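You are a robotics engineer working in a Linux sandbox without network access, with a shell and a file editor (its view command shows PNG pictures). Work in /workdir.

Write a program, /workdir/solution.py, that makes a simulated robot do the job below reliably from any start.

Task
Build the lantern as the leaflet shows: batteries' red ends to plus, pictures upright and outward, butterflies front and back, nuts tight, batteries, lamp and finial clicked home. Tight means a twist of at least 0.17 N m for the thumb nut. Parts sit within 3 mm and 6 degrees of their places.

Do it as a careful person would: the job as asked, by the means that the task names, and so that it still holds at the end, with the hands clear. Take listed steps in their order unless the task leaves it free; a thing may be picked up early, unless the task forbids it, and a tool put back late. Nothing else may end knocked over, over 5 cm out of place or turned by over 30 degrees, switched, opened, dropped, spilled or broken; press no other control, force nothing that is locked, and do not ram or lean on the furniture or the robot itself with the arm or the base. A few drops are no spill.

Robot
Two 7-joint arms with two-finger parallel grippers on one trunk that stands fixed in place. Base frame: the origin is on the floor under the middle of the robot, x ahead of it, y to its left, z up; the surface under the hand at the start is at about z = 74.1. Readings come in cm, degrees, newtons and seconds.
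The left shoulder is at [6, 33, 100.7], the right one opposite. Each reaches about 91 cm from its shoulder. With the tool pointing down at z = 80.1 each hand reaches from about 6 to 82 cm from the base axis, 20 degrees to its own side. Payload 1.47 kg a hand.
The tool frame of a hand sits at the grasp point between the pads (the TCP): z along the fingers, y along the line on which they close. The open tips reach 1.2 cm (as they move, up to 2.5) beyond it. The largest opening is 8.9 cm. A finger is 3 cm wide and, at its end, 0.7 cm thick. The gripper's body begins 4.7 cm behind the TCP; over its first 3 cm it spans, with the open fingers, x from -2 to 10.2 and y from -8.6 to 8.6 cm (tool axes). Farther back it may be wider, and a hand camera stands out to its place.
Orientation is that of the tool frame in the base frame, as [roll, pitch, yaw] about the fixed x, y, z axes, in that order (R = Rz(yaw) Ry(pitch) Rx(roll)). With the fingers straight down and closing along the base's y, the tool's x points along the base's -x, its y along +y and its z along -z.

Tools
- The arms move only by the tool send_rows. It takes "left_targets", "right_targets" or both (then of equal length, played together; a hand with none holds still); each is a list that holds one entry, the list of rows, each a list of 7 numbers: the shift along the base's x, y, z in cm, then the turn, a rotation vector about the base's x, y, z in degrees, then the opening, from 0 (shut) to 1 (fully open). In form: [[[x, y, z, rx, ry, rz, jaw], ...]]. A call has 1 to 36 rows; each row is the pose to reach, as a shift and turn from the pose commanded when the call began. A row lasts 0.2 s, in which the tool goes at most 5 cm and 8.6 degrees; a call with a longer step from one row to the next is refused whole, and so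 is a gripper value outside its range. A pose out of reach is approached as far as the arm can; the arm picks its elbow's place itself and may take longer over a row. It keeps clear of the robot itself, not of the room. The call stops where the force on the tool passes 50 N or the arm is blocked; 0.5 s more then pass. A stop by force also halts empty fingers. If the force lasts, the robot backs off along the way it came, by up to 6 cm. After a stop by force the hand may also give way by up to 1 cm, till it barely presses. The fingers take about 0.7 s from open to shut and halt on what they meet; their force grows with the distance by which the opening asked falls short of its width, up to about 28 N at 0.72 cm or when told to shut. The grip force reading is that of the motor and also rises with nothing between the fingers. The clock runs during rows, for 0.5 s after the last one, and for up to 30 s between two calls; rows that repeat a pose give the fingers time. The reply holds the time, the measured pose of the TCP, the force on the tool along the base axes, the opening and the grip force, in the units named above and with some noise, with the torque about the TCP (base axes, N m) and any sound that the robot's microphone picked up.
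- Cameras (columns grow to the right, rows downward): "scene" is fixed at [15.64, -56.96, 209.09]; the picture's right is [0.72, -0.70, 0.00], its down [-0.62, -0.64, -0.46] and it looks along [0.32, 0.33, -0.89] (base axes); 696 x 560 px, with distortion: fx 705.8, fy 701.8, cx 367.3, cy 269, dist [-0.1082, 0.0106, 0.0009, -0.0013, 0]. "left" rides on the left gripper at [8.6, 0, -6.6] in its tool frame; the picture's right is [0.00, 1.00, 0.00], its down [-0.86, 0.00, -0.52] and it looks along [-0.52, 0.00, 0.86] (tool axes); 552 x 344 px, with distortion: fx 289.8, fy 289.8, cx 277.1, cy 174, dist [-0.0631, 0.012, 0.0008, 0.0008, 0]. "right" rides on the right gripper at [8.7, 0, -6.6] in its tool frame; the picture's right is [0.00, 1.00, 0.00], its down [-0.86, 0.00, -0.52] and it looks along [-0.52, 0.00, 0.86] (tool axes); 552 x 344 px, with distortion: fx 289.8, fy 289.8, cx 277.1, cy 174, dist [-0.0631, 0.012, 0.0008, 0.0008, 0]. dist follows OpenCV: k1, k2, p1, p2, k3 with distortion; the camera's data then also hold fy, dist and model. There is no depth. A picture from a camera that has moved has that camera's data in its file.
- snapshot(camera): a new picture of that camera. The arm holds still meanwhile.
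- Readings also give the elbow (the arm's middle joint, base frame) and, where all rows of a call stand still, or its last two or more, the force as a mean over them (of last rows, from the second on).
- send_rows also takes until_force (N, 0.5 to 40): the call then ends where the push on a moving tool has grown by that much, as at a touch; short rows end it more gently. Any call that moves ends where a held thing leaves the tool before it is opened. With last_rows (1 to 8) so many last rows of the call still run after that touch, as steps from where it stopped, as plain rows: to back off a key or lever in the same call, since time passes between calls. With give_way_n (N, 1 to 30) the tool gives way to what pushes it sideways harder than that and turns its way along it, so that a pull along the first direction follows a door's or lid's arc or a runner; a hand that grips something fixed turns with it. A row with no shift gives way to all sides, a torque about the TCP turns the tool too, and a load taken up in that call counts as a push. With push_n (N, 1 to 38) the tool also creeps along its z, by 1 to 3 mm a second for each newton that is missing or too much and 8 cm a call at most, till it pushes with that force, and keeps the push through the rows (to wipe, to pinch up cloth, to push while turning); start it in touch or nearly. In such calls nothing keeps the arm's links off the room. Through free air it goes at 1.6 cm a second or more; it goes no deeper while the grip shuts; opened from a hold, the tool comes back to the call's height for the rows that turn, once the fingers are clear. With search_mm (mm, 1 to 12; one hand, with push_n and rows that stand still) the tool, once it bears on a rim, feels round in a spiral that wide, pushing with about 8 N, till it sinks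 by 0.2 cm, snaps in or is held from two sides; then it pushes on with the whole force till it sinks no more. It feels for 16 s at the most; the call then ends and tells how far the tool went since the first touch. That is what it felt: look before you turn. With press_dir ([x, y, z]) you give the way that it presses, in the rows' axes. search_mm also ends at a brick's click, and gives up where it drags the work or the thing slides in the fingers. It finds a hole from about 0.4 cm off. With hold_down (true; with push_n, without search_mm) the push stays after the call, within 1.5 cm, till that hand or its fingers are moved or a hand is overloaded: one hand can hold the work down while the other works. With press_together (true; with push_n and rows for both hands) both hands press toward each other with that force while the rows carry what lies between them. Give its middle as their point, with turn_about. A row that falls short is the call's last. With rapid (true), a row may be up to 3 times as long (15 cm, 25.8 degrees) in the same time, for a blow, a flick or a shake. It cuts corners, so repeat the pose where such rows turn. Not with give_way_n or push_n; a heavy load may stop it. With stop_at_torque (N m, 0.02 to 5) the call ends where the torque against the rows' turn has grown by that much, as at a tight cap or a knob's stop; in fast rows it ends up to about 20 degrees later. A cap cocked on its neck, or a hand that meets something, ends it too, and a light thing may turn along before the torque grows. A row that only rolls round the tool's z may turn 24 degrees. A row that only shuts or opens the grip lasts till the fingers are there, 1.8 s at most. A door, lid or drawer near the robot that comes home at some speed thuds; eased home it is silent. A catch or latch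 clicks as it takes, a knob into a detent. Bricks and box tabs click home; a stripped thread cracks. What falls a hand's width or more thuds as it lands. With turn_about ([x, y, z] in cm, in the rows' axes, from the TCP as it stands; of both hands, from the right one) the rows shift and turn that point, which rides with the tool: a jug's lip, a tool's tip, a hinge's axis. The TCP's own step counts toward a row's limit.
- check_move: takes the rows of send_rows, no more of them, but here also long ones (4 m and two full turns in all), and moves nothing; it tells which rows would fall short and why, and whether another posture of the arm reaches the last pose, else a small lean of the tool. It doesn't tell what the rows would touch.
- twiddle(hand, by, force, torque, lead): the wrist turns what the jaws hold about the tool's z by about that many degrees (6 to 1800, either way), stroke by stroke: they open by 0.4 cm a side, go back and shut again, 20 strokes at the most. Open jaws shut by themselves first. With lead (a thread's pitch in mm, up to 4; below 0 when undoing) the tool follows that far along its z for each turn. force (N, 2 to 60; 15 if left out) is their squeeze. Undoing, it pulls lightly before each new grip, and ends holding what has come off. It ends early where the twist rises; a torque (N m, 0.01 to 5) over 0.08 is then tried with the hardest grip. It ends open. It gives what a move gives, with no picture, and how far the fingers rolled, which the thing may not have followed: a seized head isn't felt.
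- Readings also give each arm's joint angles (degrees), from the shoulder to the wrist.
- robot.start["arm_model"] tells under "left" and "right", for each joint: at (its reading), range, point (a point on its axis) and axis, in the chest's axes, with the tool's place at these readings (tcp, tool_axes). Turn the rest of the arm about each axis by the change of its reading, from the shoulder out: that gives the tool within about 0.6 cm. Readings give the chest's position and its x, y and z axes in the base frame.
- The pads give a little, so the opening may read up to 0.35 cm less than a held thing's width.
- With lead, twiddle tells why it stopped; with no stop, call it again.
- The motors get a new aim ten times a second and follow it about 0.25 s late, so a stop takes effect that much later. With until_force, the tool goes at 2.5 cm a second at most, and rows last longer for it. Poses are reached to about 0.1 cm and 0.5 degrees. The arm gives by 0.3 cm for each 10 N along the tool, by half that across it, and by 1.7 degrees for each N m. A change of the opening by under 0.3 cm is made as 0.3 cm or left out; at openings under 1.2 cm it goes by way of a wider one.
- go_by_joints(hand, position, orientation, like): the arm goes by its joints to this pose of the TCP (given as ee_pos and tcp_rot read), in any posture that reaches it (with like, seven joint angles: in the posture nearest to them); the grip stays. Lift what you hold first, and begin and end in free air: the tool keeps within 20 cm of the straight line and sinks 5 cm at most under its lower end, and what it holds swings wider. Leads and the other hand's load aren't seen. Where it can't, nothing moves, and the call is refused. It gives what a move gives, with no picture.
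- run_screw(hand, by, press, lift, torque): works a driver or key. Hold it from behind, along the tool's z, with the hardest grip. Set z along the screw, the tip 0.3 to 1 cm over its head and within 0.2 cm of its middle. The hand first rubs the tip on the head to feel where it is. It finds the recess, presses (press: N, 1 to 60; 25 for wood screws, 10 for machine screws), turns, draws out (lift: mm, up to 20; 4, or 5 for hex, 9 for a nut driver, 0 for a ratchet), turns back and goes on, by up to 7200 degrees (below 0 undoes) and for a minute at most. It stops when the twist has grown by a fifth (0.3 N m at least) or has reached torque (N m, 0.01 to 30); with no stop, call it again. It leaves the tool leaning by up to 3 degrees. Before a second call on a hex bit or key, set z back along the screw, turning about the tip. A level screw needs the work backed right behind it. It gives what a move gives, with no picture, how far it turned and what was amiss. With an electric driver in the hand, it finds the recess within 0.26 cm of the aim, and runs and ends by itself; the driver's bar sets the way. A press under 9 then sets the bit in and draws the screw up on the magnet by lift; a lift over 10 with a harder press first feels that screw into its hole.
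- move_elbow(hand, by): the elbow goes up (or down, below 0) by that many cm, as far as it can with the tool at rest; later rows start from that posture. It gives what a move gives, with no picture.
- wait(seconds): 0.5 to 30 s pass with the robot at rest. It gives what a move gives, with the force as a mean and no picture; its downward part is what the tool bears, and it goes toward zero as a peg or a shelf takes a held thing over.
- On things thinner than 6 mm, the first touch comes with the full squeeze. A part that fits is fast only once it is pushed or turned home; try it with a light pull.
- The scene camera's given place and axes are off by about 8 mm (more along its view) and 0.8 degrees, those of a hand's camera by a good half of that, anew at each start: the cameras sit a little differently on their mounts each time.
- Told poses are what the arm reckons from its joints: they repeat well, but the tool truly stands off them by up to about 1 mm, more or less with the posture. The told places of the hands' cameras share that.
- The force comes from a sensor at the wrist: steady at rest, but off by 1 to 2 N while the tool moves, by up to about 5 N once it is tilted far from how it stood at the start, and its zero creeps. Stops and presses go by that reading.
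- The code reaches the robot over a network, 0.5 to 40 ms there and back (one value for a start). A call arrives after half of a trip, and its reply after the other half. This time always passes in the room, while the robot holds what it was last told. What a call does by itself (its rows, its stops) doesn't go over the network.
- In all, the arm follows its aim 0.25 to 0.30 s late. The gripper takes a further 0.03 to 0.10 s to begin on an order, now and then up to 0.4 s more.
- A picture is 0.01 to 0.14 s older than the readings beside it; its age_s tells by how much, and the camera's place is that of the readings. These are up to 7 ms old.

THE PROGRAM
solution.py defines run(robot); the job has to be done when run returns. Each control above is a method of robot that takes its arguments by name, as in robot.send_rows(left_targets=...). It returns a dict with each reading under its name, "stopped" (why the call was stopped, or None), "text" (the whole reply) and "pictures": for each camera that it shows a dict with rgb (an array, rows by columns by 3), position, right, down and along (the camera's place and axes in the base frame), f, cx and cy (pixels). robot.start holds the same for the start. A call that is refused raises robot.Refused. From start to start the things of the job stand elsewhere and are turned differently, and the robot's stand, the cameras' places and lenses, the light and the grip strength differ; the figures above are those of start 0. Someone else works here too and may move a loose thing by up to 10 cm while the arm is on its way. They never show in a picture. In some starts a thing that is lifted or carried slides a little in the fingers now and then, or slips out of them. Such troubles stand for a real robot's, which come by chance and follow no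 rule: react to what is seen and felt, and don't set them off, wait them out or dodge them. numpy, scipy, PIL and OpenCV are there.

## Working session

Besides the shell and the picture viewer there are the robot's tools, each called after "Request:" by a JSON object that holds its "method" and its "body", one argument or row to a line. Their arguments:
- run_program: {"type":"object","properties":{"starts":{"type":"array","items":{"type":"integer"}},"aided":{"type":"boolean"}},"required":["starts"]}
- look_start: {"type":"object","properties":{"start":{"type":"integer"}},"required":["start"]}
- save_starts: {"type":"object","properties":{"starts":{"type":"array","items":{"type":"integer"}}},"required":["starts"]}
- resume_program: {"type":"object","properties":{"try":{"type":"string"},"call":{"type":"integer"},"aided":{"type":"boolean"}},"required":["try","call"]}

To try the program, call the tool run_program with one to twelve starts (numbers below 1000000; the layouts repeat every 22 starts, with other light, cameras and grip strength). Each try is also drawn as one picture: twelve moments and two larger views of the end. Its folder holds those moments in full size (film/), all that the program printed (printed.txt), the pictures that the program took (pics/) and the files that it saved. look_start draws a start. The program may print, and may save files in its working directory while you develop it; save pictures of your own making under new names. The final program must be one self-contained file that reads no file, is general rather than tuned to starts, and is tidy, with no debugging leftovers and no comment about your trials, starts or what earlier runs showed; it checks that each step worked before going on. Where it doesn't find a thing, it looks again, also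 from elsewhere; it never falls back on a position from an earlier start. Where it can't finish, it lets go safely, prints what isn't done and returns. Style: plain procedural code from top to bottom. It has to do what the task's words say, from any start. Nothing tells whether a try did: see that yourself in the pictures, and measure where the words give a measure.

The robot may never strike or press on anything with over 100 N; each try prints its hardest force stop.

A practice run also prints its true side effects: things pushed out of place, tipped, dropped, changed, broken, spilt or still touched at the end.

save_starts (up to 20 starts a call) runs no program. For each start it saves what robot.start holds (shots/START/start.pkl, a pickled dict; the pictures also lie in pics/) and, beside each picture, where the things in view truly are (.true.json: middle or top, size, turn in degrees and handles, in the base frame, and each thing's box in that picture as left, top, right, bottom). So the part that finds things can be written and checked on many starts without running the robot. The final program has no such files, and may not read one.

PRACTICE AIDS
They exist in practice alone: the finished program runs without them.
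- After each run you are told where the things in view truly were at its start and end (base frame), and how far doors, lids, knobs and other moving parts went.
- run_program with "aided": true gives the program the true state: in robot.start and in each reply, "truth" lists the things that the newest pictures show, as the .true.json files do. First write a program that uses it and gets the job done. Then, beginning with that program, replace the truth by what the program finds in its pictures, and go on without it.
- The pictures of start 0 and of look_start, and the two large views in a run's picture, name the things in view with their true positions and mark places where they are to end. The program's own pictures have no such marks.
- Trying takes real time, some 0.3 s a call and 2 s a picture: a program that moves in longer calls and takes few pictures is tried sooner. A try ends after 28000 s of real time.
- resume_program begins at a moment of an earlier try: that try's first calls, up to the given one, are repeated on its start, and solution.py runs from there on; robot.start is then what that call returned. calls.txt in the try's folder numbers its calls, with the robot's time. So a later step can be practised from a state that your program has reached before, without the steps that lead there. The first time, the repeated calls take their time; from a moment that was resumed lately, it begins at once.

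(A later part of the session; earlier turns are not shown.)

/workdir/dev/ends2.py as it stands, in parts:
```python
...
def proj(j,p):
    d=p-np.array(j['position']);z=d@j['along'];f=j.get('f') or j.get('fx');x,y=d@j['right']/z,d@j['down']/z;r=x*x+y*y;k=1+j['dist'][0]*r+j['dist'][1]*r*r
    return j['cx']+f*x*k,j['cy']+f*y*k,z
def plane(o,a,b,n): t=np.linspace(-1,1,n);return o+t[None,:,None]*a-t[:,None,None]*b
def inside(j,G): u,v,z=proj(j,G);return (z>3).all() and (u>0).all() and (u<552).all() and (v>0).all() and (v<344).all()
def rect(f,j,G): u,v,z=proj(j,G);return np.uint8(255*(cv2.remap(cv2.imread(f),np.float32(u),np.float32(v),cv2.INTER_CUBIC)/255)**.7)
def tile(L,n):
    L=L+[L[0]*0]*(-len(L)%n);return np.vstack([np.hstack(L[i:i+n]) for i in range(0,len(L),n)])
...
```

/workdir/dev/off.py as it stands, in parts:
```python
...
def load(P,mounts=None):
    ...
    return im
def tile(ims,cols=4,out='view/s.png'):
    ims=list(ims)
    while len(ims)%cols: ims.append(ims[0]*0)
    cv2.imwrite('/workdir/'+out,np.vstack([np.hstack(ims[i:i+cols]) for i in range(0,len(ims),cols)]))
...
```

Request:
{"method": "run_program", "body": {
  "starts": [212,213,214,215,216,217,218,219,220,221]
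}}

```text
start 212: the program ran to its end; ended at 1421 s after 609 calls; force stops 0; side effects: none; picture: runs/035_start212/film.png
truly, at the start (base frame, cm): lantern base middle [52.7, -3.2, 79.5], turned 104.0 degrees; amber shade middle [63.3, -38.6, 75.7], turned 136.0 degrees; grooved post middle [53.6, 20.6, 77.7], turned -79.0 degrees; grooved post middle [51.8, 28.4, 77.7], turned -119.0 degrees; grooved post middle [64.4, 26.2, 77.7], turned -56.0 degrees; grooved post middle [60.1, 29.6, 77.7], turned -81.0 degrees; butterfly panel middle [71.3, 5.3, 78.0], turned -76.0 degrees; tulip panel middle [68.7, 15.5, 78.0], turned -76.0 degrees; butterfly panel middle [75.1, 17.2, 78.0], turned -76.0 degrees; tulip panel middle [77.7, 6.9, 78.0], turned -76.0 degrees; top frame middle [69.6, -12.9, 73.6], turned -100.0 degrees; lantern roof middle [76.1, -41.3, 75.6], turned 108.0 degrees; battery middle [49.8, -17.5, 73.8], turned 35.0 degrees; battery middle [62.7, 35.6, 73.8], turned -116.0 degrees; lamp unit middle [36.1, -21.7, 75.5], turned -135.0 degrees; thumb nut middle [66.6, -24.8, 73.8], turned -88.0 degrees
truly, at the end (base frame, cm): lantern base middle [52.6, -3.4, 79.5], turned 104.0 degrees; amber shade middle [52.5, -3.5, 79.8], turned 176.0 degrees; grooved post middle [58.1, -6.8, 79.1], turned 104.0 degrees; grooved post middle [55.9, 2.2, 79.1], turned 14.0 degrees; grooved post middle [49.2, -9.0, 79.1], turned 13.0 degrees; grooved post middle [47.0, -0.1, 79.1], turned 104.0 degrees; butterfly panel middle [57.1, -2.3, 79.2], turned 103.0 degrees; tulip panel middle [51.5, 1.1, 79.2], turned -166.0 degrees; butterfly panel middle [48.1, -4.6, 79.2], turned -76.0 degrees; top frame middle [52.6, -3.4, 84.2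], turned -166.0 degrees; lantern roof middle [52.6, -3.3, 86.6], turned -147.0 degrees; lamp unit middle [52.6, -3.4, 77.3], turned -76.0 degrees; thumb nut middle [49.2, -9.0, 85.4], turned -80.0 degrees; thumb nut middle [58.1, -6.8, 85.4], turned 85.0 degrees; thumb nut middle [55.9, 2.1, 85.4], turned 38.0 degrees; thumb nut middle [47.0, 0.0, 85.4], turned -94.0 degrees
Trying again, as the post slipped out.
The lantern is built.

start 213: the program ran to its end; ended at 1551 s after 652 calls; force stops 0; side effects: none; picture: runs/035_start213/film.png
truly, at the start (base frame, cm): lantern base middle [59.2, 1.1, 81.3], turned -97.0 degrees; amber shade middle [47.0, 3.0, 77.5], turned 99.0 degrees; grooved post middle [43.9, 21.5, 79.5], turned -106.0 degrees; grooved post middle [49.2, 30.3, 79.5], turned -64.0 degrees; grooved post middle [56.5, 31.8, 79.5], turned -127.0 degrees; grooved post middle [57.6, 23.3, 79.5], turned -96.0 degrees; butterfly panel middle [70.9, 6.1, 79.8], turned -93.0 degrees; tulip panel middle [71.5, 16.7, 79.8], turned -93.0 degrees; butterfly panel middle [78.1, 16.3, 79.8], turned -93.0 degrees; tulip panel middle [77.5, 5.7, 79.8], turned -93.0 degrees; top frame middle [71.4, -17.7, 75.4], turned -2.0 degrees; lantern roof middle [70.2, -30.5, 77.4], turned -68.0 degrees; battery middle [76.3, 29.9, 75.6], turned 154.0 degrees; battery middle [65.5, 17.2, 75.6], turned 150.0 degrees; lamp unit middle [41.4, -12.6, 77.3], turned 127.0 degrees; thumb nut middle [57.4, -11.5, 75.6], turned -82.0 degrees
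truly, at the end (base frame, cm): lantern base middle [34.1, 0.0, 81.3], turned -91.0 degrees; amber shade middle [34.1, 0.0, 81.6], turned 117.0 degrees; grooved post middle [29.5, 4.6, 80.9], turned 179.0 degrees; grooved post middle [29.4, -4.6, 80.9], turned -1.0 degrees; grooved post middle [38.7, 4.6, 80.9], turned 90.0 degrees; grooved post middle [38.6, -4.7, 80.9], turned 88.0 degrees; butterfly panel middle [29.4, 0.0, 81.0], turned -91.0 degrees; tulip panel middle [34.0, -4.7, 81.0], turned 0.0 degrees; butterfly panel middle [38.8, 0.0, 81.0], turned 89.0 degrees; tulip panel middle [34.2, 4.7, 81.0], turned -180.0 degrees; top frame middle [34.1, 0.0, 86.0], turned 89.0 degrees; lantern roof middle [34.2, 0.0, 88.4], turned -159.0 degrees; lamp unit middle [34.1, 0.0, 79.1], turned 89.0 degrees; thumb nut middle [29.4, -4.6, 87.2], turned -162.0 degrees; thumb nut middle [38.6, -4.7, 87.2], turned 23.0 degrees; thumb nut middle [29.5, 4.6, 87.2], turned -178.0 degrees
Trying again, as the nut was not seen between the fingers.
The lantern is built.

start 214: the program ran to its end; ended at 1897 s after 840 calls; force stops 0; side effects: none; picture: runs/035_start214/film.png
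truly, at the start (base frame, cm): lantern base middle [59.0, -13.6, 79.4], turned -90.0 degrees; amber shade middle [38.4, -36.5, 75.6], turned 103.0 degrees; grooved post middle [58.0, 12.1, 77.6], turned -122.0 degrees; grooved post middle [50.3, 10.4, 77.6], turned -110.0 degrees; grooved post middle [52.6, 18.4, 77.6], turned -79.0 degrees; grooved post middle [72.9, 23.7, 77.6], turned -56.0 degrees; butterfly panel middle [69.1, -4.3, 78.0], turned -89.0 degrees; tulip panel middle [68.9, 6.3, 78.0], turned -89.0 degrees; butterfly panel middle [75.5, 6.4, 78.0], turned -89.0 degrees; tulip panel middle [75.7, -4.2, 78.0], turned -89.0 degrees; top frame middle [70.6, -27.8, 73.5], turned -87.0 degrees; lantern roof middle [70.2, -52.2, 75.6], turned -17.0 degrees; battery middle [73.1, 15.8, 73.7], turned -34.0 degrees; battery middle [81.8, 14.1, 73.7], turned 22.0 degrees; lamp unit middle [41.2, -5.8, 75.4], turned -4.0 degrees; thumb nut middle [53.4, -29.5, 73.7], turned -62.0 degrees
truly, at the end (base frame, cm): lantern base middle [32.1, 11.5, 79.4], turned -46.0 degrees; amber shade middle [32.2, 11.5, 79.7], turned 90.0 degrees; grooved post middle [38.6, 11.4, 79.0], turned 44.0 degrees; grooved post middle [25.6, 11.7, 79.0], turned 133.0 degrees; grooved post middle [31.9, 4.9, 79.0], turned 134.0 degrees; grooved post middle [32.3, 18.0, 79.0], turned 134.0 degrees; butterfly panel middle [28.7, 8.2, 79.2], turned -47.0 degrees; tulip panel middle [35.3, 8.1, 79.2], turned 44.0 degrees; butterfly panel middle [35.5, 14.7, 79.2], turned 134.0 degrees; tulip panel middle [28.9, 14.9, 79.2], turned -137.0 degrees; top frame middle [32.1, 11.5, 84.1], turned 133.0 degrees; lantern roof middle [32.1, 11.5, 86.5], turned -61.0 degrees; lamp unit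 middle [32.1, 11.5, 77.2], turned -46.0 degrees; thumb nut middle [25.6, 11.7, 85.3], turned -62.0 degrees; thumb nut middle [32.2, 18.0, 85.3], turned -143.0 degrees; thumb nut middle [32.0, 5.0, 85.3], turned 26.0 degrees
Trying again, as the hand was stopped on its way up.
Trying again, as the hand was stopped on its way up.
Trying again, as the arm could not swing across.
Trying again, as the hand was stopped on its way up.
The lantern is built.

start 215: the program ran to its end; ended at 1450 s after 628 calls; force stops 0; side effects: none; picture: runs/035_start215/film.png
truly, at the start (base frame, cm): lantern base middle [59.2, -0.8, 80.8], turned -111.0 degrees; amber shade middle [53.7, -46.9, 77.0], turned 55.0 degrees; grooved post middle [62.9, 18.3, 79.0], turned -82.0 degrees; grooved post middle [54.2, 24.6, 79.0], turned -65.0 degrees; grooved post middle [57.5, 19.5, 79.0], turned -69.0 degrees; grooved post middle [66.4, 30.2, 79.0], turned -61.0 degrees; butterfly panel middle [72.2, 2.3, 79.3], turned -101.0 degrees; tulip panel middle [74.2, 12.7, 79.3], turned -101.0 degrees; butterfly panel middle [80.7, 11.5, 79.3], turned -101.0 degrees; tulip panel middle [78.7, 1.1, 79.3], turned -101.0 degrees; top frame middle [73.0, -19.5, 74.9], turned -97.0 degrees; lantern roof middle [68.7, -35.4, 76.9], turned -58.0 degrees; battery middle [40.3, -3.9, 75.1], turned 101.0 degrees; battery middle [71.4, -8.9, 75.1], turned -14.0 degrees; lamp unit middle [44.8, -30.7, 76.8], turned 98.0 degrees; thumb nut middle [54.5, -18.2, 75.1], turned 64.0 degrees
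truly, at the end (base frame, cm): lantern base middle [37.9, 13.5, 80.8], turned -89.0 degrees; amber shade middle [37.9, 13.6, 81.1], turned -11.0 degrees; grooved post middle [42.6, 8.9, 80.4], turned 91.0 degrees; grooved post middle [33.3, 18.1, 80.4], turned 91.0 degrees; grooved post middle [33.3, 8.8, 80.4], turned -179.0 degrees; grooved post middle [42.5, 18.2, 80.4], turned -89.0 degrees; butterfly panel middle [33.2, 13.5, 80.5], turned -90.0 degrees; tulip panel middle [37.9, 8.8, 80.5], turned 0.0 degrees; butterfly panel middle [42.6, 13.6, 80.5], turned 91.0 degrees; tulip panel middle [37.9, 18.2, 80.5], turned -179.0 degrees; top frame middle [37.9, 13.6, 85.5], turned 1.0 degrees; lantern roof middle [38.0, 13.6, 87.9], turned -148.0 degrees; lamp unit middle [37.9, 13.5, 78.6], turned -89.0 degrees; thumb nut middle [42.6, 9.0, 86.7], turned -104.0 degrees; thumb nut middle [33.4, 8.8, 86.7], turned 31.0 degrees; thumb nut middle [33.3, 18.0, 86.7], turned 149.0 degrees
The lantern is built.

start 216: the program ran to its end; ended at 1493 s after 609 calls; force stops 0; side effects: none; picture: runs/035_start216/film.png
truly, at the start (base frame, cm): lantern base middle [49.7, 1.3, 80.5], turned 84.0 degrees; amber shade middle [47.7, -18.3, 76.7], turned 0.0 degrees; grooved post middle [59.6, 22.2, 78.7], turned -134.0 degrees; grooved post middle [44.6, 16.3, 78.7], turned -61.0 degrees; grooved post middle [65.9, 24.6, 78.7], turned -98.0 degrees; grooved post middle [70.3, 32.0, 78.7], turned -116.0 degrees; butterfly panel middle [67.0, 4.3, 79.0], turned -82.0 degrees; tulip panel middle [65.5, 14.8, 79.0], turned -82.0 degrees; butterfly panel middle [72.1, 15.7, 79.0], turned -82.0 degrees; tulip panel middle [73.5, 5.2,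 79.0], turned -82.0 degrees; top frame middle [64.9, -15.7, 74.6], turned 173.0 degrees; lantern roof middle [67.8, -43.0, 76.6], turned -51.0 degrees; battery middle [65.0, -4.8, 74.8], turned 17.0 degrees; battery middle [59.9, 15.5, 74.8], turned -61.0 degrees; lamp unit middle [40.0, -19.5, 76.5], turned -12.0 degrees; thumb nut middle [48.0, -9.1, 74.8], turned -80.0 degrees
truly, at the end (base frame, cm): lantern base middle [49.9, 1.3, 80.5], turned 83.0 degrees; amber shade middle [50.0, 1.3, 80.8], turned -101.0 degrees; grooved post middle [55.1, 5.3, 80.1], turned 173.0 degrees; grooved post middle [54.0, -3.9, 80.1], turned 83.0 degrees; grooved post middle [46.0, 6.4, 80.1], turned 173.0 degrees; grooved post middle [44.8, -2.7, 80.1], turned 172.0 degrees; butterfly panel middle [54.6, 0.7, 80.2], turned 83.0 degrees; tulip panel middle [50.5, 6.0, 80.2], turned 173.0 degrees; butterfly panel middle [45.4, 1.9, 80.2], turned -97.0 degrees; tulip panel middle [49.4, -3.4, 80.2], turned -7.0 degrees; top frame middle [50.0, 1.4, 85.2], turned 83.0 degrees; lantern roof middle [50.0, 1.4, 87.6], turned 35.0 degrees; lamp unit middle [49.9, 1.3, 78.3], turned -97.0 degrees; thumb nut middle [44.8, -2.7, 86.4], turned -43.0 degrees; thumb nut middle [45.9, 6.4, 86.4], turned -43.0 degrees; thumb nut middle [53.9, -3.9, 86.4], turned -33.0 degrees
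The lantern is built.

start 217: the program ran to its end; ended at 1694 s after 702 calls; force stops 0; side effects: none; picture: runs/035_start217/film.png
truly, at the start (base frame, cm): lantern base middle [52.7, -3.9, 80.7], turned 92.0 degrees; amber shade middle [47.8, -17.9, 76.9], turned -50.0 degrees; grooved post middle [66.1, 11.1, 78.9], turned -85.0 degrees; grooved post middle [51.1, 21.3, 78.9], turned -104.0 degrees; grooved post middle [59.9, 27.0, 78.9], turned -94.0 degrees; grooved post middle [67.3, 35.9, 78.9], turned -54.0 degrees; butterfly panel middle [71.7, 5.5, 79.2], turned -96.0 degrees; tulip panel middle [72.7, 16.1, 79.2], turned -96.0 degrees; butterfly panel middle [79.3, 15.4, 79.2], turned -96.0 degrees; tulip panel middle [78.3, 4.9, 79.2], turned -96.0 degrees; top frame middle [69.6, -18.1, 74.8], turned -93.0 degrees; lantern roof middle [57.5, -42.6, 76.8], turned 62.0 degrees; battery middle [71.0, -7.2, 75.0], turned 3.0 degrees; battery middle [66.1, 22.9, 75.0], turned -6.0 degrees; lamp unit middle [37.6, 6.3, 76.7], turned 88.0 degrees; thumb nut middle [54.6, -18.4, 75.0], turned -96.0 degrees
truly, at the end (base frame, cm): lantern base middle [40.3, -8.2, 80.7], turned 81.0 degrees; amber shade middle [40.4, -8.3, 81.0], turned -130.0 degrees; grooved post middle [36.6, -3.0, 80.3], turned 81.0 degrees; grooved post middle [44.1, -13.5, 80.3], turned 81.0 degrees; grooved post middle [45.6, -4.5, 80.3], turned -11.0 degrees; grooved post middle [35.1, -12.1, 80.3], turned -99.0 degrees; butterfly panel middle [44.9, -9.0, 80.4], turned 80.0 degrees; tulip panel middle [39.6, -12.8, 80.4], turned -9.0 degrees; butterfly panel middle [35.8, -7.6, 80.4], turned -99.0 degrees; tulip panel middle [41.1, -3.6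, 80.4], turned 171.0 degrees; top frame middle [40.4, -8.2, 85.4], turned 171.0 degrees; lamp unit middle [40.3, -8.2, 78.5], turned -99.0 degrees; thumb nut middle [44.1, -13.5, 86.6], turned -14.0 degrees; resin pen middle [65.9, 44.4, 76.2], turned -97.0 degrees; resin pen middle [66.4, 49.2, 76.2], turned -97.0 degrees; pen rest middle [66.8, 49.2, 75.2], turned -97.0 degrees
Trying again, as the battery was not seen between the fingers.
Trying again, as the hand was stopped on its way across.
Trying again, as the hand was stopped on its way up.
The lantern is built.

start 218: the program ran to its end; ended at 1425 s after 570 calls; force stops 0; side effects: none; picture: runs/035_start218/film.png
truly, at the start (base frame, cm): lantern base middle [55.2, -8.8, 80.3], turned 9.0 degrees; amber shade middle [63.0, -34.0, 76.5], turned -90.0 degrees; grooved post middle [61.8, 18.5, 78.5], turned -104.0 degrees; grooved post middle [55.5, 16.9, 78.5], turned -110.0 degrees; grooved post middle [58.4, 23.8, 78.5], turned -122.0 degrees; grooved post middle [70.3, 16.0, 78.5], turned -115.0 degrees; butterfly panel middle [70.3, -3.6, 78.8], turned -87.0 degrees; tulip panel middle [69.7, 7.0, 78.8], turned -87.0 degrees; butterfly panel middle [76.3, 7.4, 78.8], turned -87.0 degrees; tulip panel middle [76.9, -3.2, 78.8], turned -87.0 degrees; top frame middle [73.4, -21.8, 74.4], turned -97.0 degrees; lantern roof middle [62.1, -44.5, 76.4], turned -120.0 degrees; battery middle [75.0, 30.7, 74.6], turned -120.0 degrees; battery middle [48.6, 11.3, 74.6], turned -154.0 degrees; lamp unit middle [54.3, -31.7, 76.3], turned 159.0 degrees; thumb nut middle [51.5, -23.3, 74.6], turned -84.0 degrees
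truly, at the end (base frame, cm): lantern base middle [55.3, -8.8, 80.3], turned 8.0 degrees; amber shade middle [55.2, -8.8, 80.6], turned 125.0 degrees; grooved post middle [59.2, -3.6, 79.9], turned 99.0 degrees; grooved post middle [51.3, -14.1, 79.9], turned 98.0 degrees; grooved post middle [60.5, -12.7, 79.9], turned 8.0 degrees; grooved post middle [50.0, -4.9, 79.9], turned 8.0 degrees; butterfly panel middle [55.9, -13.4, 80.0], turned 9.0 degrees; tulip panel middle [60.0, -8.1, 80.0], turned 98.0 degrees; butterfly panel middle [54.6, -4.1, 80.0], turned -172.0 degrees; tulip panel middle [50.6, -9.5, 80.0], turned -82.0 degrees; top frame middle [55.4, -8.8, 85.0], turned 8.0 degrees; lantern roof middle [55.4, -8.8, 87.4], turned -111.0 degrees; lamp unit middle [55.3, -8.8, 78.1], turned -172.0 degrees; thumb nut middle [60.5, -12.7, 86.2], turned -2.0 degrees; thumb nut middle [51.4, -14.0, 86.2], turned -98.0 degrees; thumb nut middle [59.2, -3.6, 86.2], turned 151.0 degrees
Trying again, as the battery was not seen between the fingers.
The lantern is built.

start 219: the program ran to its end; ended at 1506 s after 659 calls; force stops 0; side effects: none; picture: runs/035_start219/film.png
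truly, at the start (base frame, cm): lantern base middle [60.0, -3.3, 80.3], turned 92.0 degrees; amber shade middle [38.3, -26.3, 76.5], turned 39.0 degrees; grooved post middle [60.5, 20.3, 78.5], turned -89.0 degrees; grooved post middle [49.9, 25.7, 78.5], turned -60.0 degrees; grooved post middle [60.8, 28.0, 78.5], turned -74.0 degrees; grooved post middle [63.2, 33.5, 78.5], turned -91.0 degrees; butterfly panel middle [70.6, 14.8, 78.9], turned -119.0 degrees; tulip panel middle [75.7, 24.1, 78.9], turned -119.0 degrees; butterfly panel middle [81.5, 21.0, 78.9], turned -119.0 degrees; tulip panel middle [76.4, 11.7, 78.9], turned -119.0 degrees; top frame middle [74.6, -16.1, 74.4], turned -92.0 degrees; lantern roof middle [72.4, -35.6, 76.5], turned -129.0 degrees; battery middle [43.6, -11.7, 74.6], turned -171.0 degrees; battery middle [76.6, 35.6, 74.6], turned 148.0 degrees; lamp unit middle [43.7, 0.6, 76.3], turned -156.0 degrees; thumb nut middle [55.3, -22.6, 74.6], turned -146.0 degrees
truly, at the end (base frame, cm): lantern base middle [33.5, 14.4, 80.3], turned 132.0 degrees; amber shade middle [33.5, 14.4, 80.6], turned -131.0 degrees; grooved post middle [33.9, 20.9, 79.9], turned -138.0 degrees; grooved post middle [27.1, 14.7, 79.9], turned -138.0 degrees; butterfly panel middle [30.1, 11.3, 80.1], turned -48.0 degrees; tulip panel middle [30.4, 17.9, 80.1], turned -138.0 degrees; top frame middle [33.6, 14.4, 85.0], turned 42.0 degrees; lantern roof middle [33.6, 14.5, 87.4], turned 5.0 degrees; lamp unit middle [33.5, 14.4, 78.1], turned 132.0 degrees; thumb nut middle [33.8, 20.9, 86.2], turned -143.0 degrees; thumb nut middle [40.0, 14.1, 86.2], turned -61.0 degrees; thumb nut middle [27.0, 14.7, 86.2], turned -76.0 degrees; thumb nut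 middle [33.2, 7.9, 86.2], turned 179.0 degrees; crystal finial middle [33.6, 14.5, 90.8], turned -56.0 degrees; resin pen middle [62.2, 45.4, 75.8], turned -92.0 degrees; resin pen middle [62.4, 50.2, 75.8], turned -92.0 degrees
The lantern is built.

start 220: the program ran to its end; ended at 1403 s after 591 calls; force stops 0; side effects: none; picture: runs/035_start220/film.png
truly, at the start (base frame, cm): lantern base middle [39.8, -11.0, 80.6], turned -8.0 degrees; amber shade middle [60.8, -4.4, 76.7], turned 40.0 degrees; grooved post middle [47.6, 11.7, 78.7], turned -132.0 degrees; grooved post middle [43.9, 1.9, 78.7], turned -79.0 degrees; grooved post middle [68.8, 16.2, 78.7], turned -118.0 degrees; grooved post middle [59.8, 9.3, 78.7], turned -66.0 degrees; butterfly panel middle [70.5, -13.4, 79.1], turned -82.0 degrees; tulip panel middle [69.0, -2.9, 79.1], turned -82.0 degrees; butterfly panel middle [75.6, -2.0, 79.1], turned -82.0 degrees; tulip panel middle [77.1, -12.5, 79.1], turned -82.0 degrees; top frame middle [74.0, -27.2, 74.6], turned -81.0 degrees; lantern roof middle [58.8, -53.4, 76.7], turned -139.0 degrees; battery middle [83.4, 9.9, 74.8], turned 63.0 degrees; battery middle [58.1, -16.0, 74.8], turned 137.0 degrees; lamp unit middle [71.3, -40.6, 76.5], turned 99.0 degrees; thumb nut middle [51.4, -29.4, 74.8], turned -73.0 degrees
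truly, at the end (base frame, cm): lantern base middle [39.5, -11.3, 80.6], turned -8.0 degrees; amber shade middle [39.5, -11.3, 80.9], turned 139.0 degrees; grooved post middle [43.5, -16.4, 80.1], turned -8.0 degrees; grooved post middle [34.3, -15.2, 80.1], turned -99.0 degrees; grooved post middle [35.6, -6.1, 80.1], turned 82.0 degrees; grooved post middle [44.7, -7.4, 80.1], turned -98.0 degrees; butterfly panel middle [38.9, -15.9, 80.3], turned -7.0 degrees; tulip panel middle [44.2, -11.9, 80.3], turned 83.0 degrees; top frame middle [39.5, -11.3, 85.2], turned 172.0 degrees; lamp unit middle [39.5, -11.3, 78.4], turned -8.0 degrees; thumb nut middle [34.3, -15.2, 86.4], turned 21.0 degrees; thumb nut middle [44.7, -7.3, 86.4], turned 177.0 degrees; thumb nut middle [35.6, -6.1, 86.4], turned 171.0 degrees; crystal finial middle [39.6, -11.3, 91.0], turned -80.0 degrees; wax pot middle [50.2, 49.9, 75.2], turned -86.0 degrees; resin pen middle [54.4, 43.3, 76.0], turned -86.0 degrees
The lantern is built.

start 221: the program ran to its end; ended at 1555 s after 638 calls; force stops 0; side effects: none; picture: runs/035_start221/film.png
truly, at the start (base frame, cm): lantern base middle [51.6, -2.2, 80.9], turned 155.0 degrees; amber shade middle [64.3, 4.5, 77.1], turned 171.0 degrees; grooved post middle [49.6, 10.3, 79.1], turned -86.0 degrees; grooved post middle [53.5, 29.6, 79.1], turned -78.0 degrees; grooved post middle [48.7, 23.6, 79.1], turned -64.0 degrees; grooved post middle [57.9, 32.7, 79.1], turned -42.0 degrees; butterfly panel middle [72.6, 14.6, 79.5], turned -62.0 degrees; tulip panel middle [67.7, 24.0, 79.5], turned -62.0 degrees; butterfly panel middle [73.6, 27.1, 79.5], turned -62.0 degrees; tulip panel middle [78.5,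 17.7, 79.5], turned -62.0 degrees; top frame middle [81.8, -16.3, 75.0], turned -85.0 degrees; lantern roof middle [78.2, -37.1, 77.0], turned -120.0 degrees; battery middle [42.0, 26.3, 75.2], turned 115.0 degrees; battery middle [49.5, 16.0, 75.2], turned -73.0 degrees; lamp unit middle [54.8, -23.4, 76.9], turned 0.0 degrees; thumb nut middle [67.8, -14.5, 75.2], turned -157.0 degrees
truly, at the end (base frame, cm): lantern base middle [51.4, -2.1, 80.9], turned 154.0 degrees; amber shade middle [51.3, -2.1, 81.2], turned 133.0 degrees; grooved post middle [57.5, 0.1, 80.5], turned 154.0 degrees; grooved post middle [45.2, -4.2, 80.5], turned -27.0 degrees; grooved post middle [49.3, 4.1, 80.5], turned 155.0 degrees; grooved post middle [53.5, -8.2, 80.5], turned -116.0 degrees; butterfly panel middle [53.5, 2.2, 80.7], turned 154.0 degrees; tulip panel middle [47.2, 0.0, 80.7], turned -116.0 degrees; butterfly panel middle [49.3, -6.2, 80.7], turned -26.0 degrees; tulip panel middle [55.6, -4.1, 80.7], turned 64.0 degrees; top frame middle [51.3, -2.1, 85.6], turned -26.0 degrees; lantern roof middle [51.4, -2.1, 88.0], turned 34.0 degrees; lamp unit middle [51.4, -2.1, 78.7], turned -26.0 degrees; thumb nut middle [49.3, 4.1, 86.8], turned -53.0 degrees; thumb nut middle [45.2, -4.2, 86.8], turned -62.0 degrees; thumb nut middle [57.6, 0.0, 86.8], turned 125.0 degrees
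Trying again, as the battery was not seen between the fingers.
Trying again, as the post slipped out.
Trying again, as the hand was stopped on its way across.
The lantern is built.
```

```bash
cd /workdir
B="{212:(52.6,-3.4,79.5,104),213:(34.1,0,81.3,-91),214:(32.1,11.5,79.4,-46),215:(37.9,13.5,80.8,-89),216:(49.9,1.3,80.5,83),217:(40.3,-8.2,80.7,81),218:(55.3,-8.8,80.3,8),219:(33.5,14.4,80.3,132),220:(39.5,-11.3,80.6,-8),221:(51.4,-2.1,80.9,154)}"
python dev/ends.py 035 "{k:v[:3] for k,v in $B.items()}"; python dev/ends2.py 035 "$B"
for s in $(seq 212 221); do f=runs/035_start$s/calls.txt; echo -n "$s twiddles $(grep -c twiddle $f) tail "; tail -22 $f | awk '{c=$4=="snapshot"?"P":$4=="send_rows"?"r":$4=="go_by_joints"?"J":"?"; printf "%s",c}'; echo; done; cmp solution.py runs/035_start212/solution.py && cmp solution.py runs/034_start200/solution.py && echo same file
```

```text
212 twiddles 16 tail rPrrrrJJJJPrPrrrrrrrPJ
213 twiddles 16 tail rJJJJJJJJPrPrrrrrrrrPJ
214 twiddles 16 tail JJJJJJPrPrrrrrrrrrPrJJ
215 twiddles 15 tail rrJJJJJJJJPrPrrrrrrrPJ
216 twiddles 15 tail rPrrrrJJJJPrPrrrrrrrPJ
217 twiddles 16 tail rrJJJJJJJJPrPrrrrrrrPJ
218 twiddles 16 tail rPrrrrJJJJPrPrrrrrrrPJ
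219 twiddles 16 tail JJJJJJJJPrPrrrrrrrrPrJ
220 twiddles 16 tail rrJJJJJJJJPrPrrrrrrrPJ
221 twiddles 16 tail rrJJJJJJJJPrPrrrrrrrPJ
same file
```

View /workdir/view/batt.png

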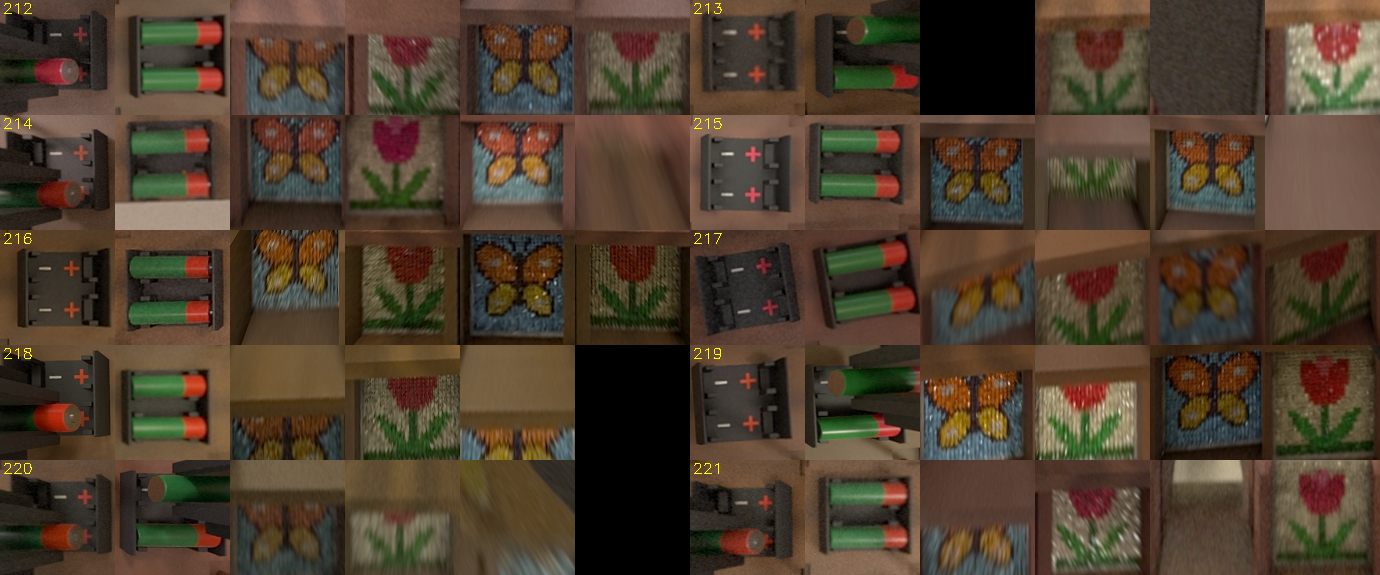

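View /workdir/view/ends.png

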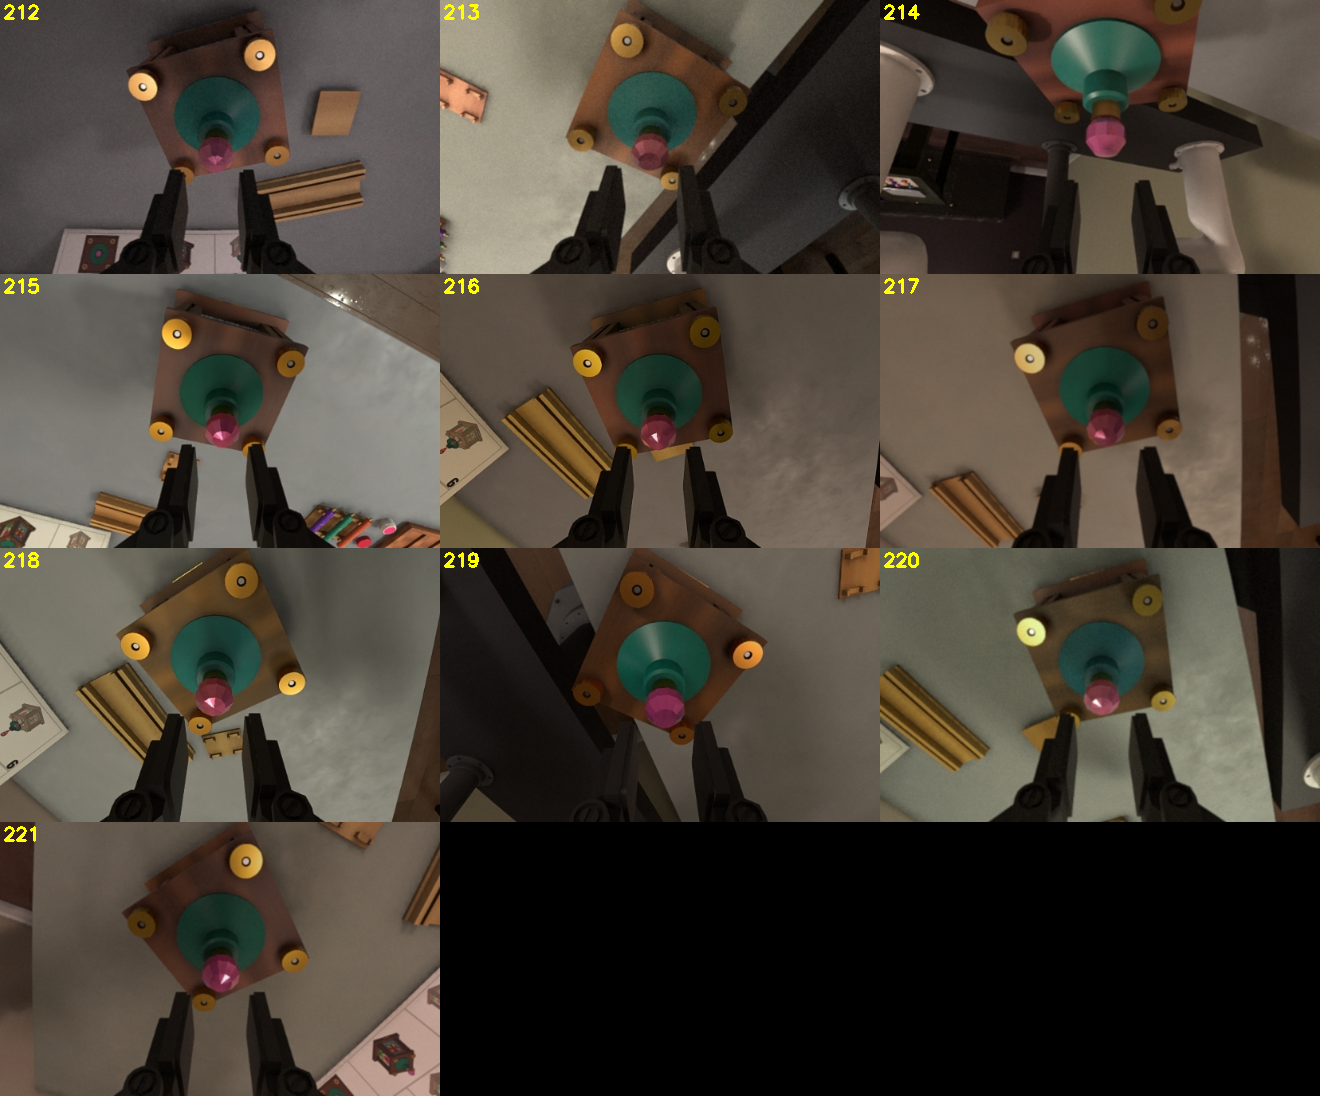

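```bash
cd /workdir && cat > /tmp/more.py <<'E'
import sys;sys.argv=['x','035','{}']
exec(open('dev/ends2.py').read().split('A=[]')[0])
A=[];N=260
for s,(x,y,z,yaw) in {213:(34.1,0,81.3,-91),219:(33.5,14.4,80.3,132),220:(39.5,-11.3,80.6,-8)}.items():
    P=sorted(glob.glob(f'runs/035_start{s}/pics/*.png'));P=[(p,json.load(open(p[:-4]+'.json'))) for p in P if 'scene' not in p]
    d=lambda a:np.array([np.cos(np.radians(yaw+a)),np.sin(np.radians(yaw+a)),0]);c=np.array([x,y,z])
    G=plane(c+[0,0,-3.7],4*d(0),4*d(90),N);R=[rect(f,j,G) for f,j in P[:90] if inside(j,G) and 19<np.linalg.norm(c+[0,0,-3.7]-j['position'])<30]
    g=[((r[...,1].astype(int)-np.maximum(r[...,0],r[...,2]))>14).mean() for r in R];k=next(i for i,v in enumerate(g) if v>.04)
    A.append(cv2.putText(R[max(range(k,k+3),key=lambda i:g[i])],str(s),(3,15),0,.5,(0,255,255),1))
for f,j in P[-46:-20]:
    if inside(j,c[None]) and np.linalg.norm(c-j['position'])<32:
        u,v,zz=proj(j,c+[0,0,2]);k=N/(22*290/zz);A.append(cv2.putText(np.uint8(255*(cv2.warpAffine(cv2.imread(f),np.array([[k,0,N/2-k*u],[0,k,N/2-k*v]]),(N,N),flags=2)/255)**.7),f.split('/')[-1],(3,15),0,.5,(0,255,255),1))
j=json.load(open('runs/035_start220/pics/000_scene.json'));u,v,zz=proj(j,c);u,v=u*400/560,v*400/560;k=2.4
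for f in sorted(glob.glob('runs/035_start220/film/*.png'))[-1:]: A.append(np.uint8(255*(cv2.warpAffine(cv2.imread(f)[:,71:569],np.array([[k,0,N/2-k*u],[0,k,N/2-k*v]]),(N,N),flags=2)/255)**.6))
cv2.imwrite('view/s.png',tile(A,5))
E
python /tmp/more.py
```

```text
(no output)
```

View /workdir/view/s.png

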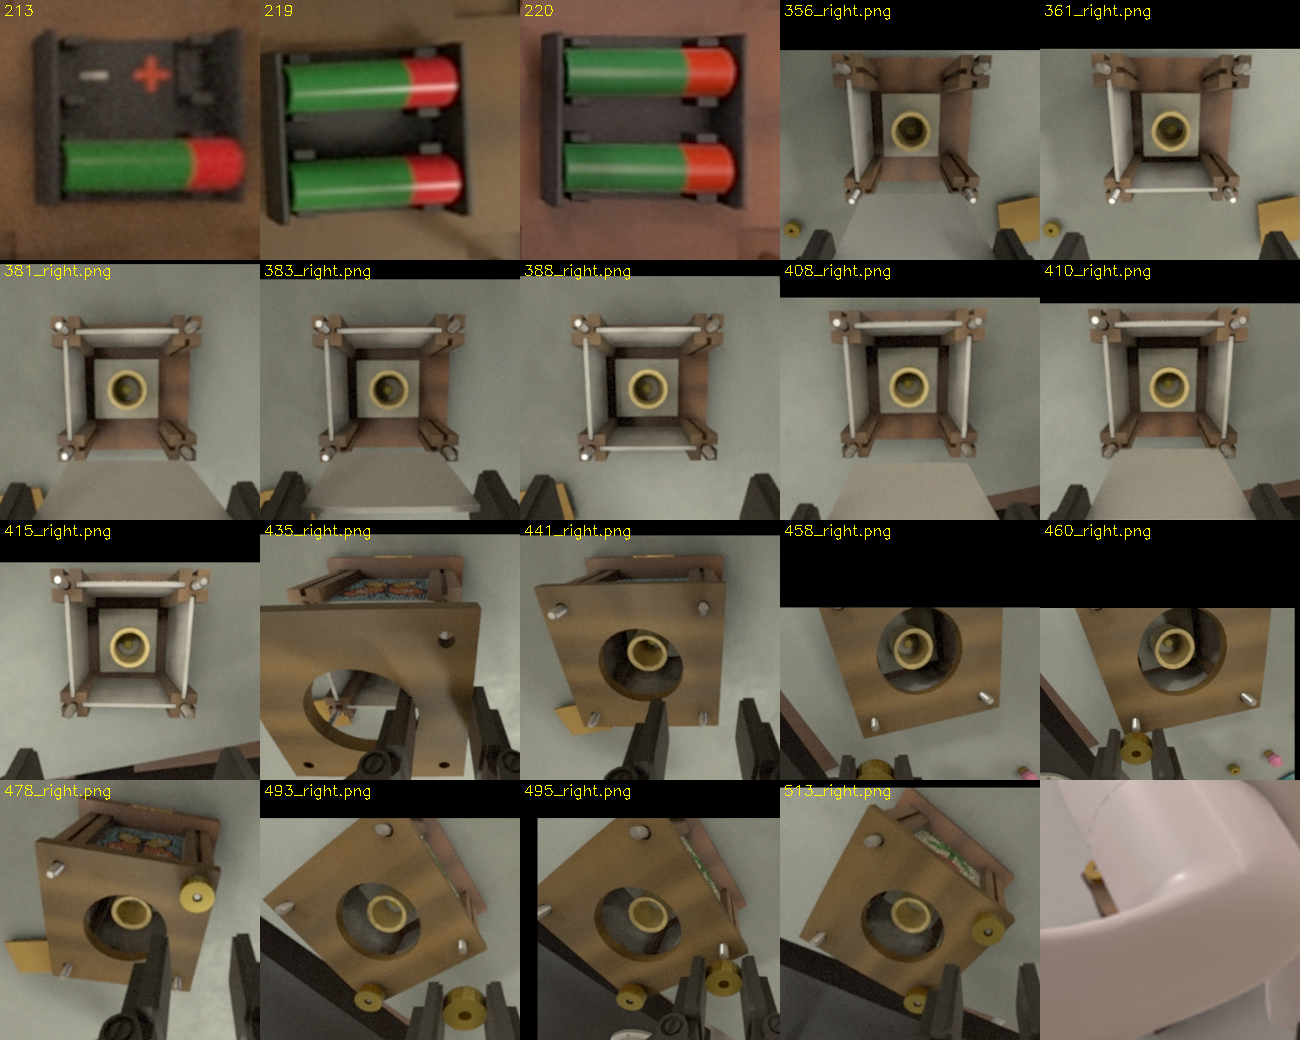

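```bash
cd /workdir && cat > /tmp/more.py <<'E'
import sys;sys.argv=['x','035','{}']
exec(open('dev/ends2.py').read().split('A=[]')[0])
x,y,z,yaw=34.1,0,81.3,-91
P=sorted(glob.glob('runs/035_start213/pics/*.png'));P=[(p,json.load(open(p[:-4]+'.json'))) for p in P if 'scene' not in p]
d=lambda a:np.array([np.cos(np.radians(yaw+a)),np.sin(np.radians(yaw+a)),0]);c=np.array([x,y,z-3.7])
G=plane(c,4*d(0),4*d(90),140);R=[rect(f,j,G) for f,j in P[26:50] if inside(j,G) and np.linalg.norm(c-j['position'])<30]
cv2.imwrite('view/s.png',tile(R[:12],6))
E
python /tmp/more.py; cmp solution.py final_v1.py && echo "solution.py is the tested file"
```

```text
solution.py is the tested file
```

View /workdir/view/s.png

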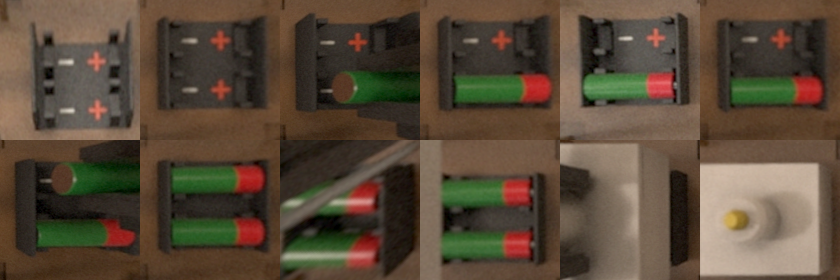

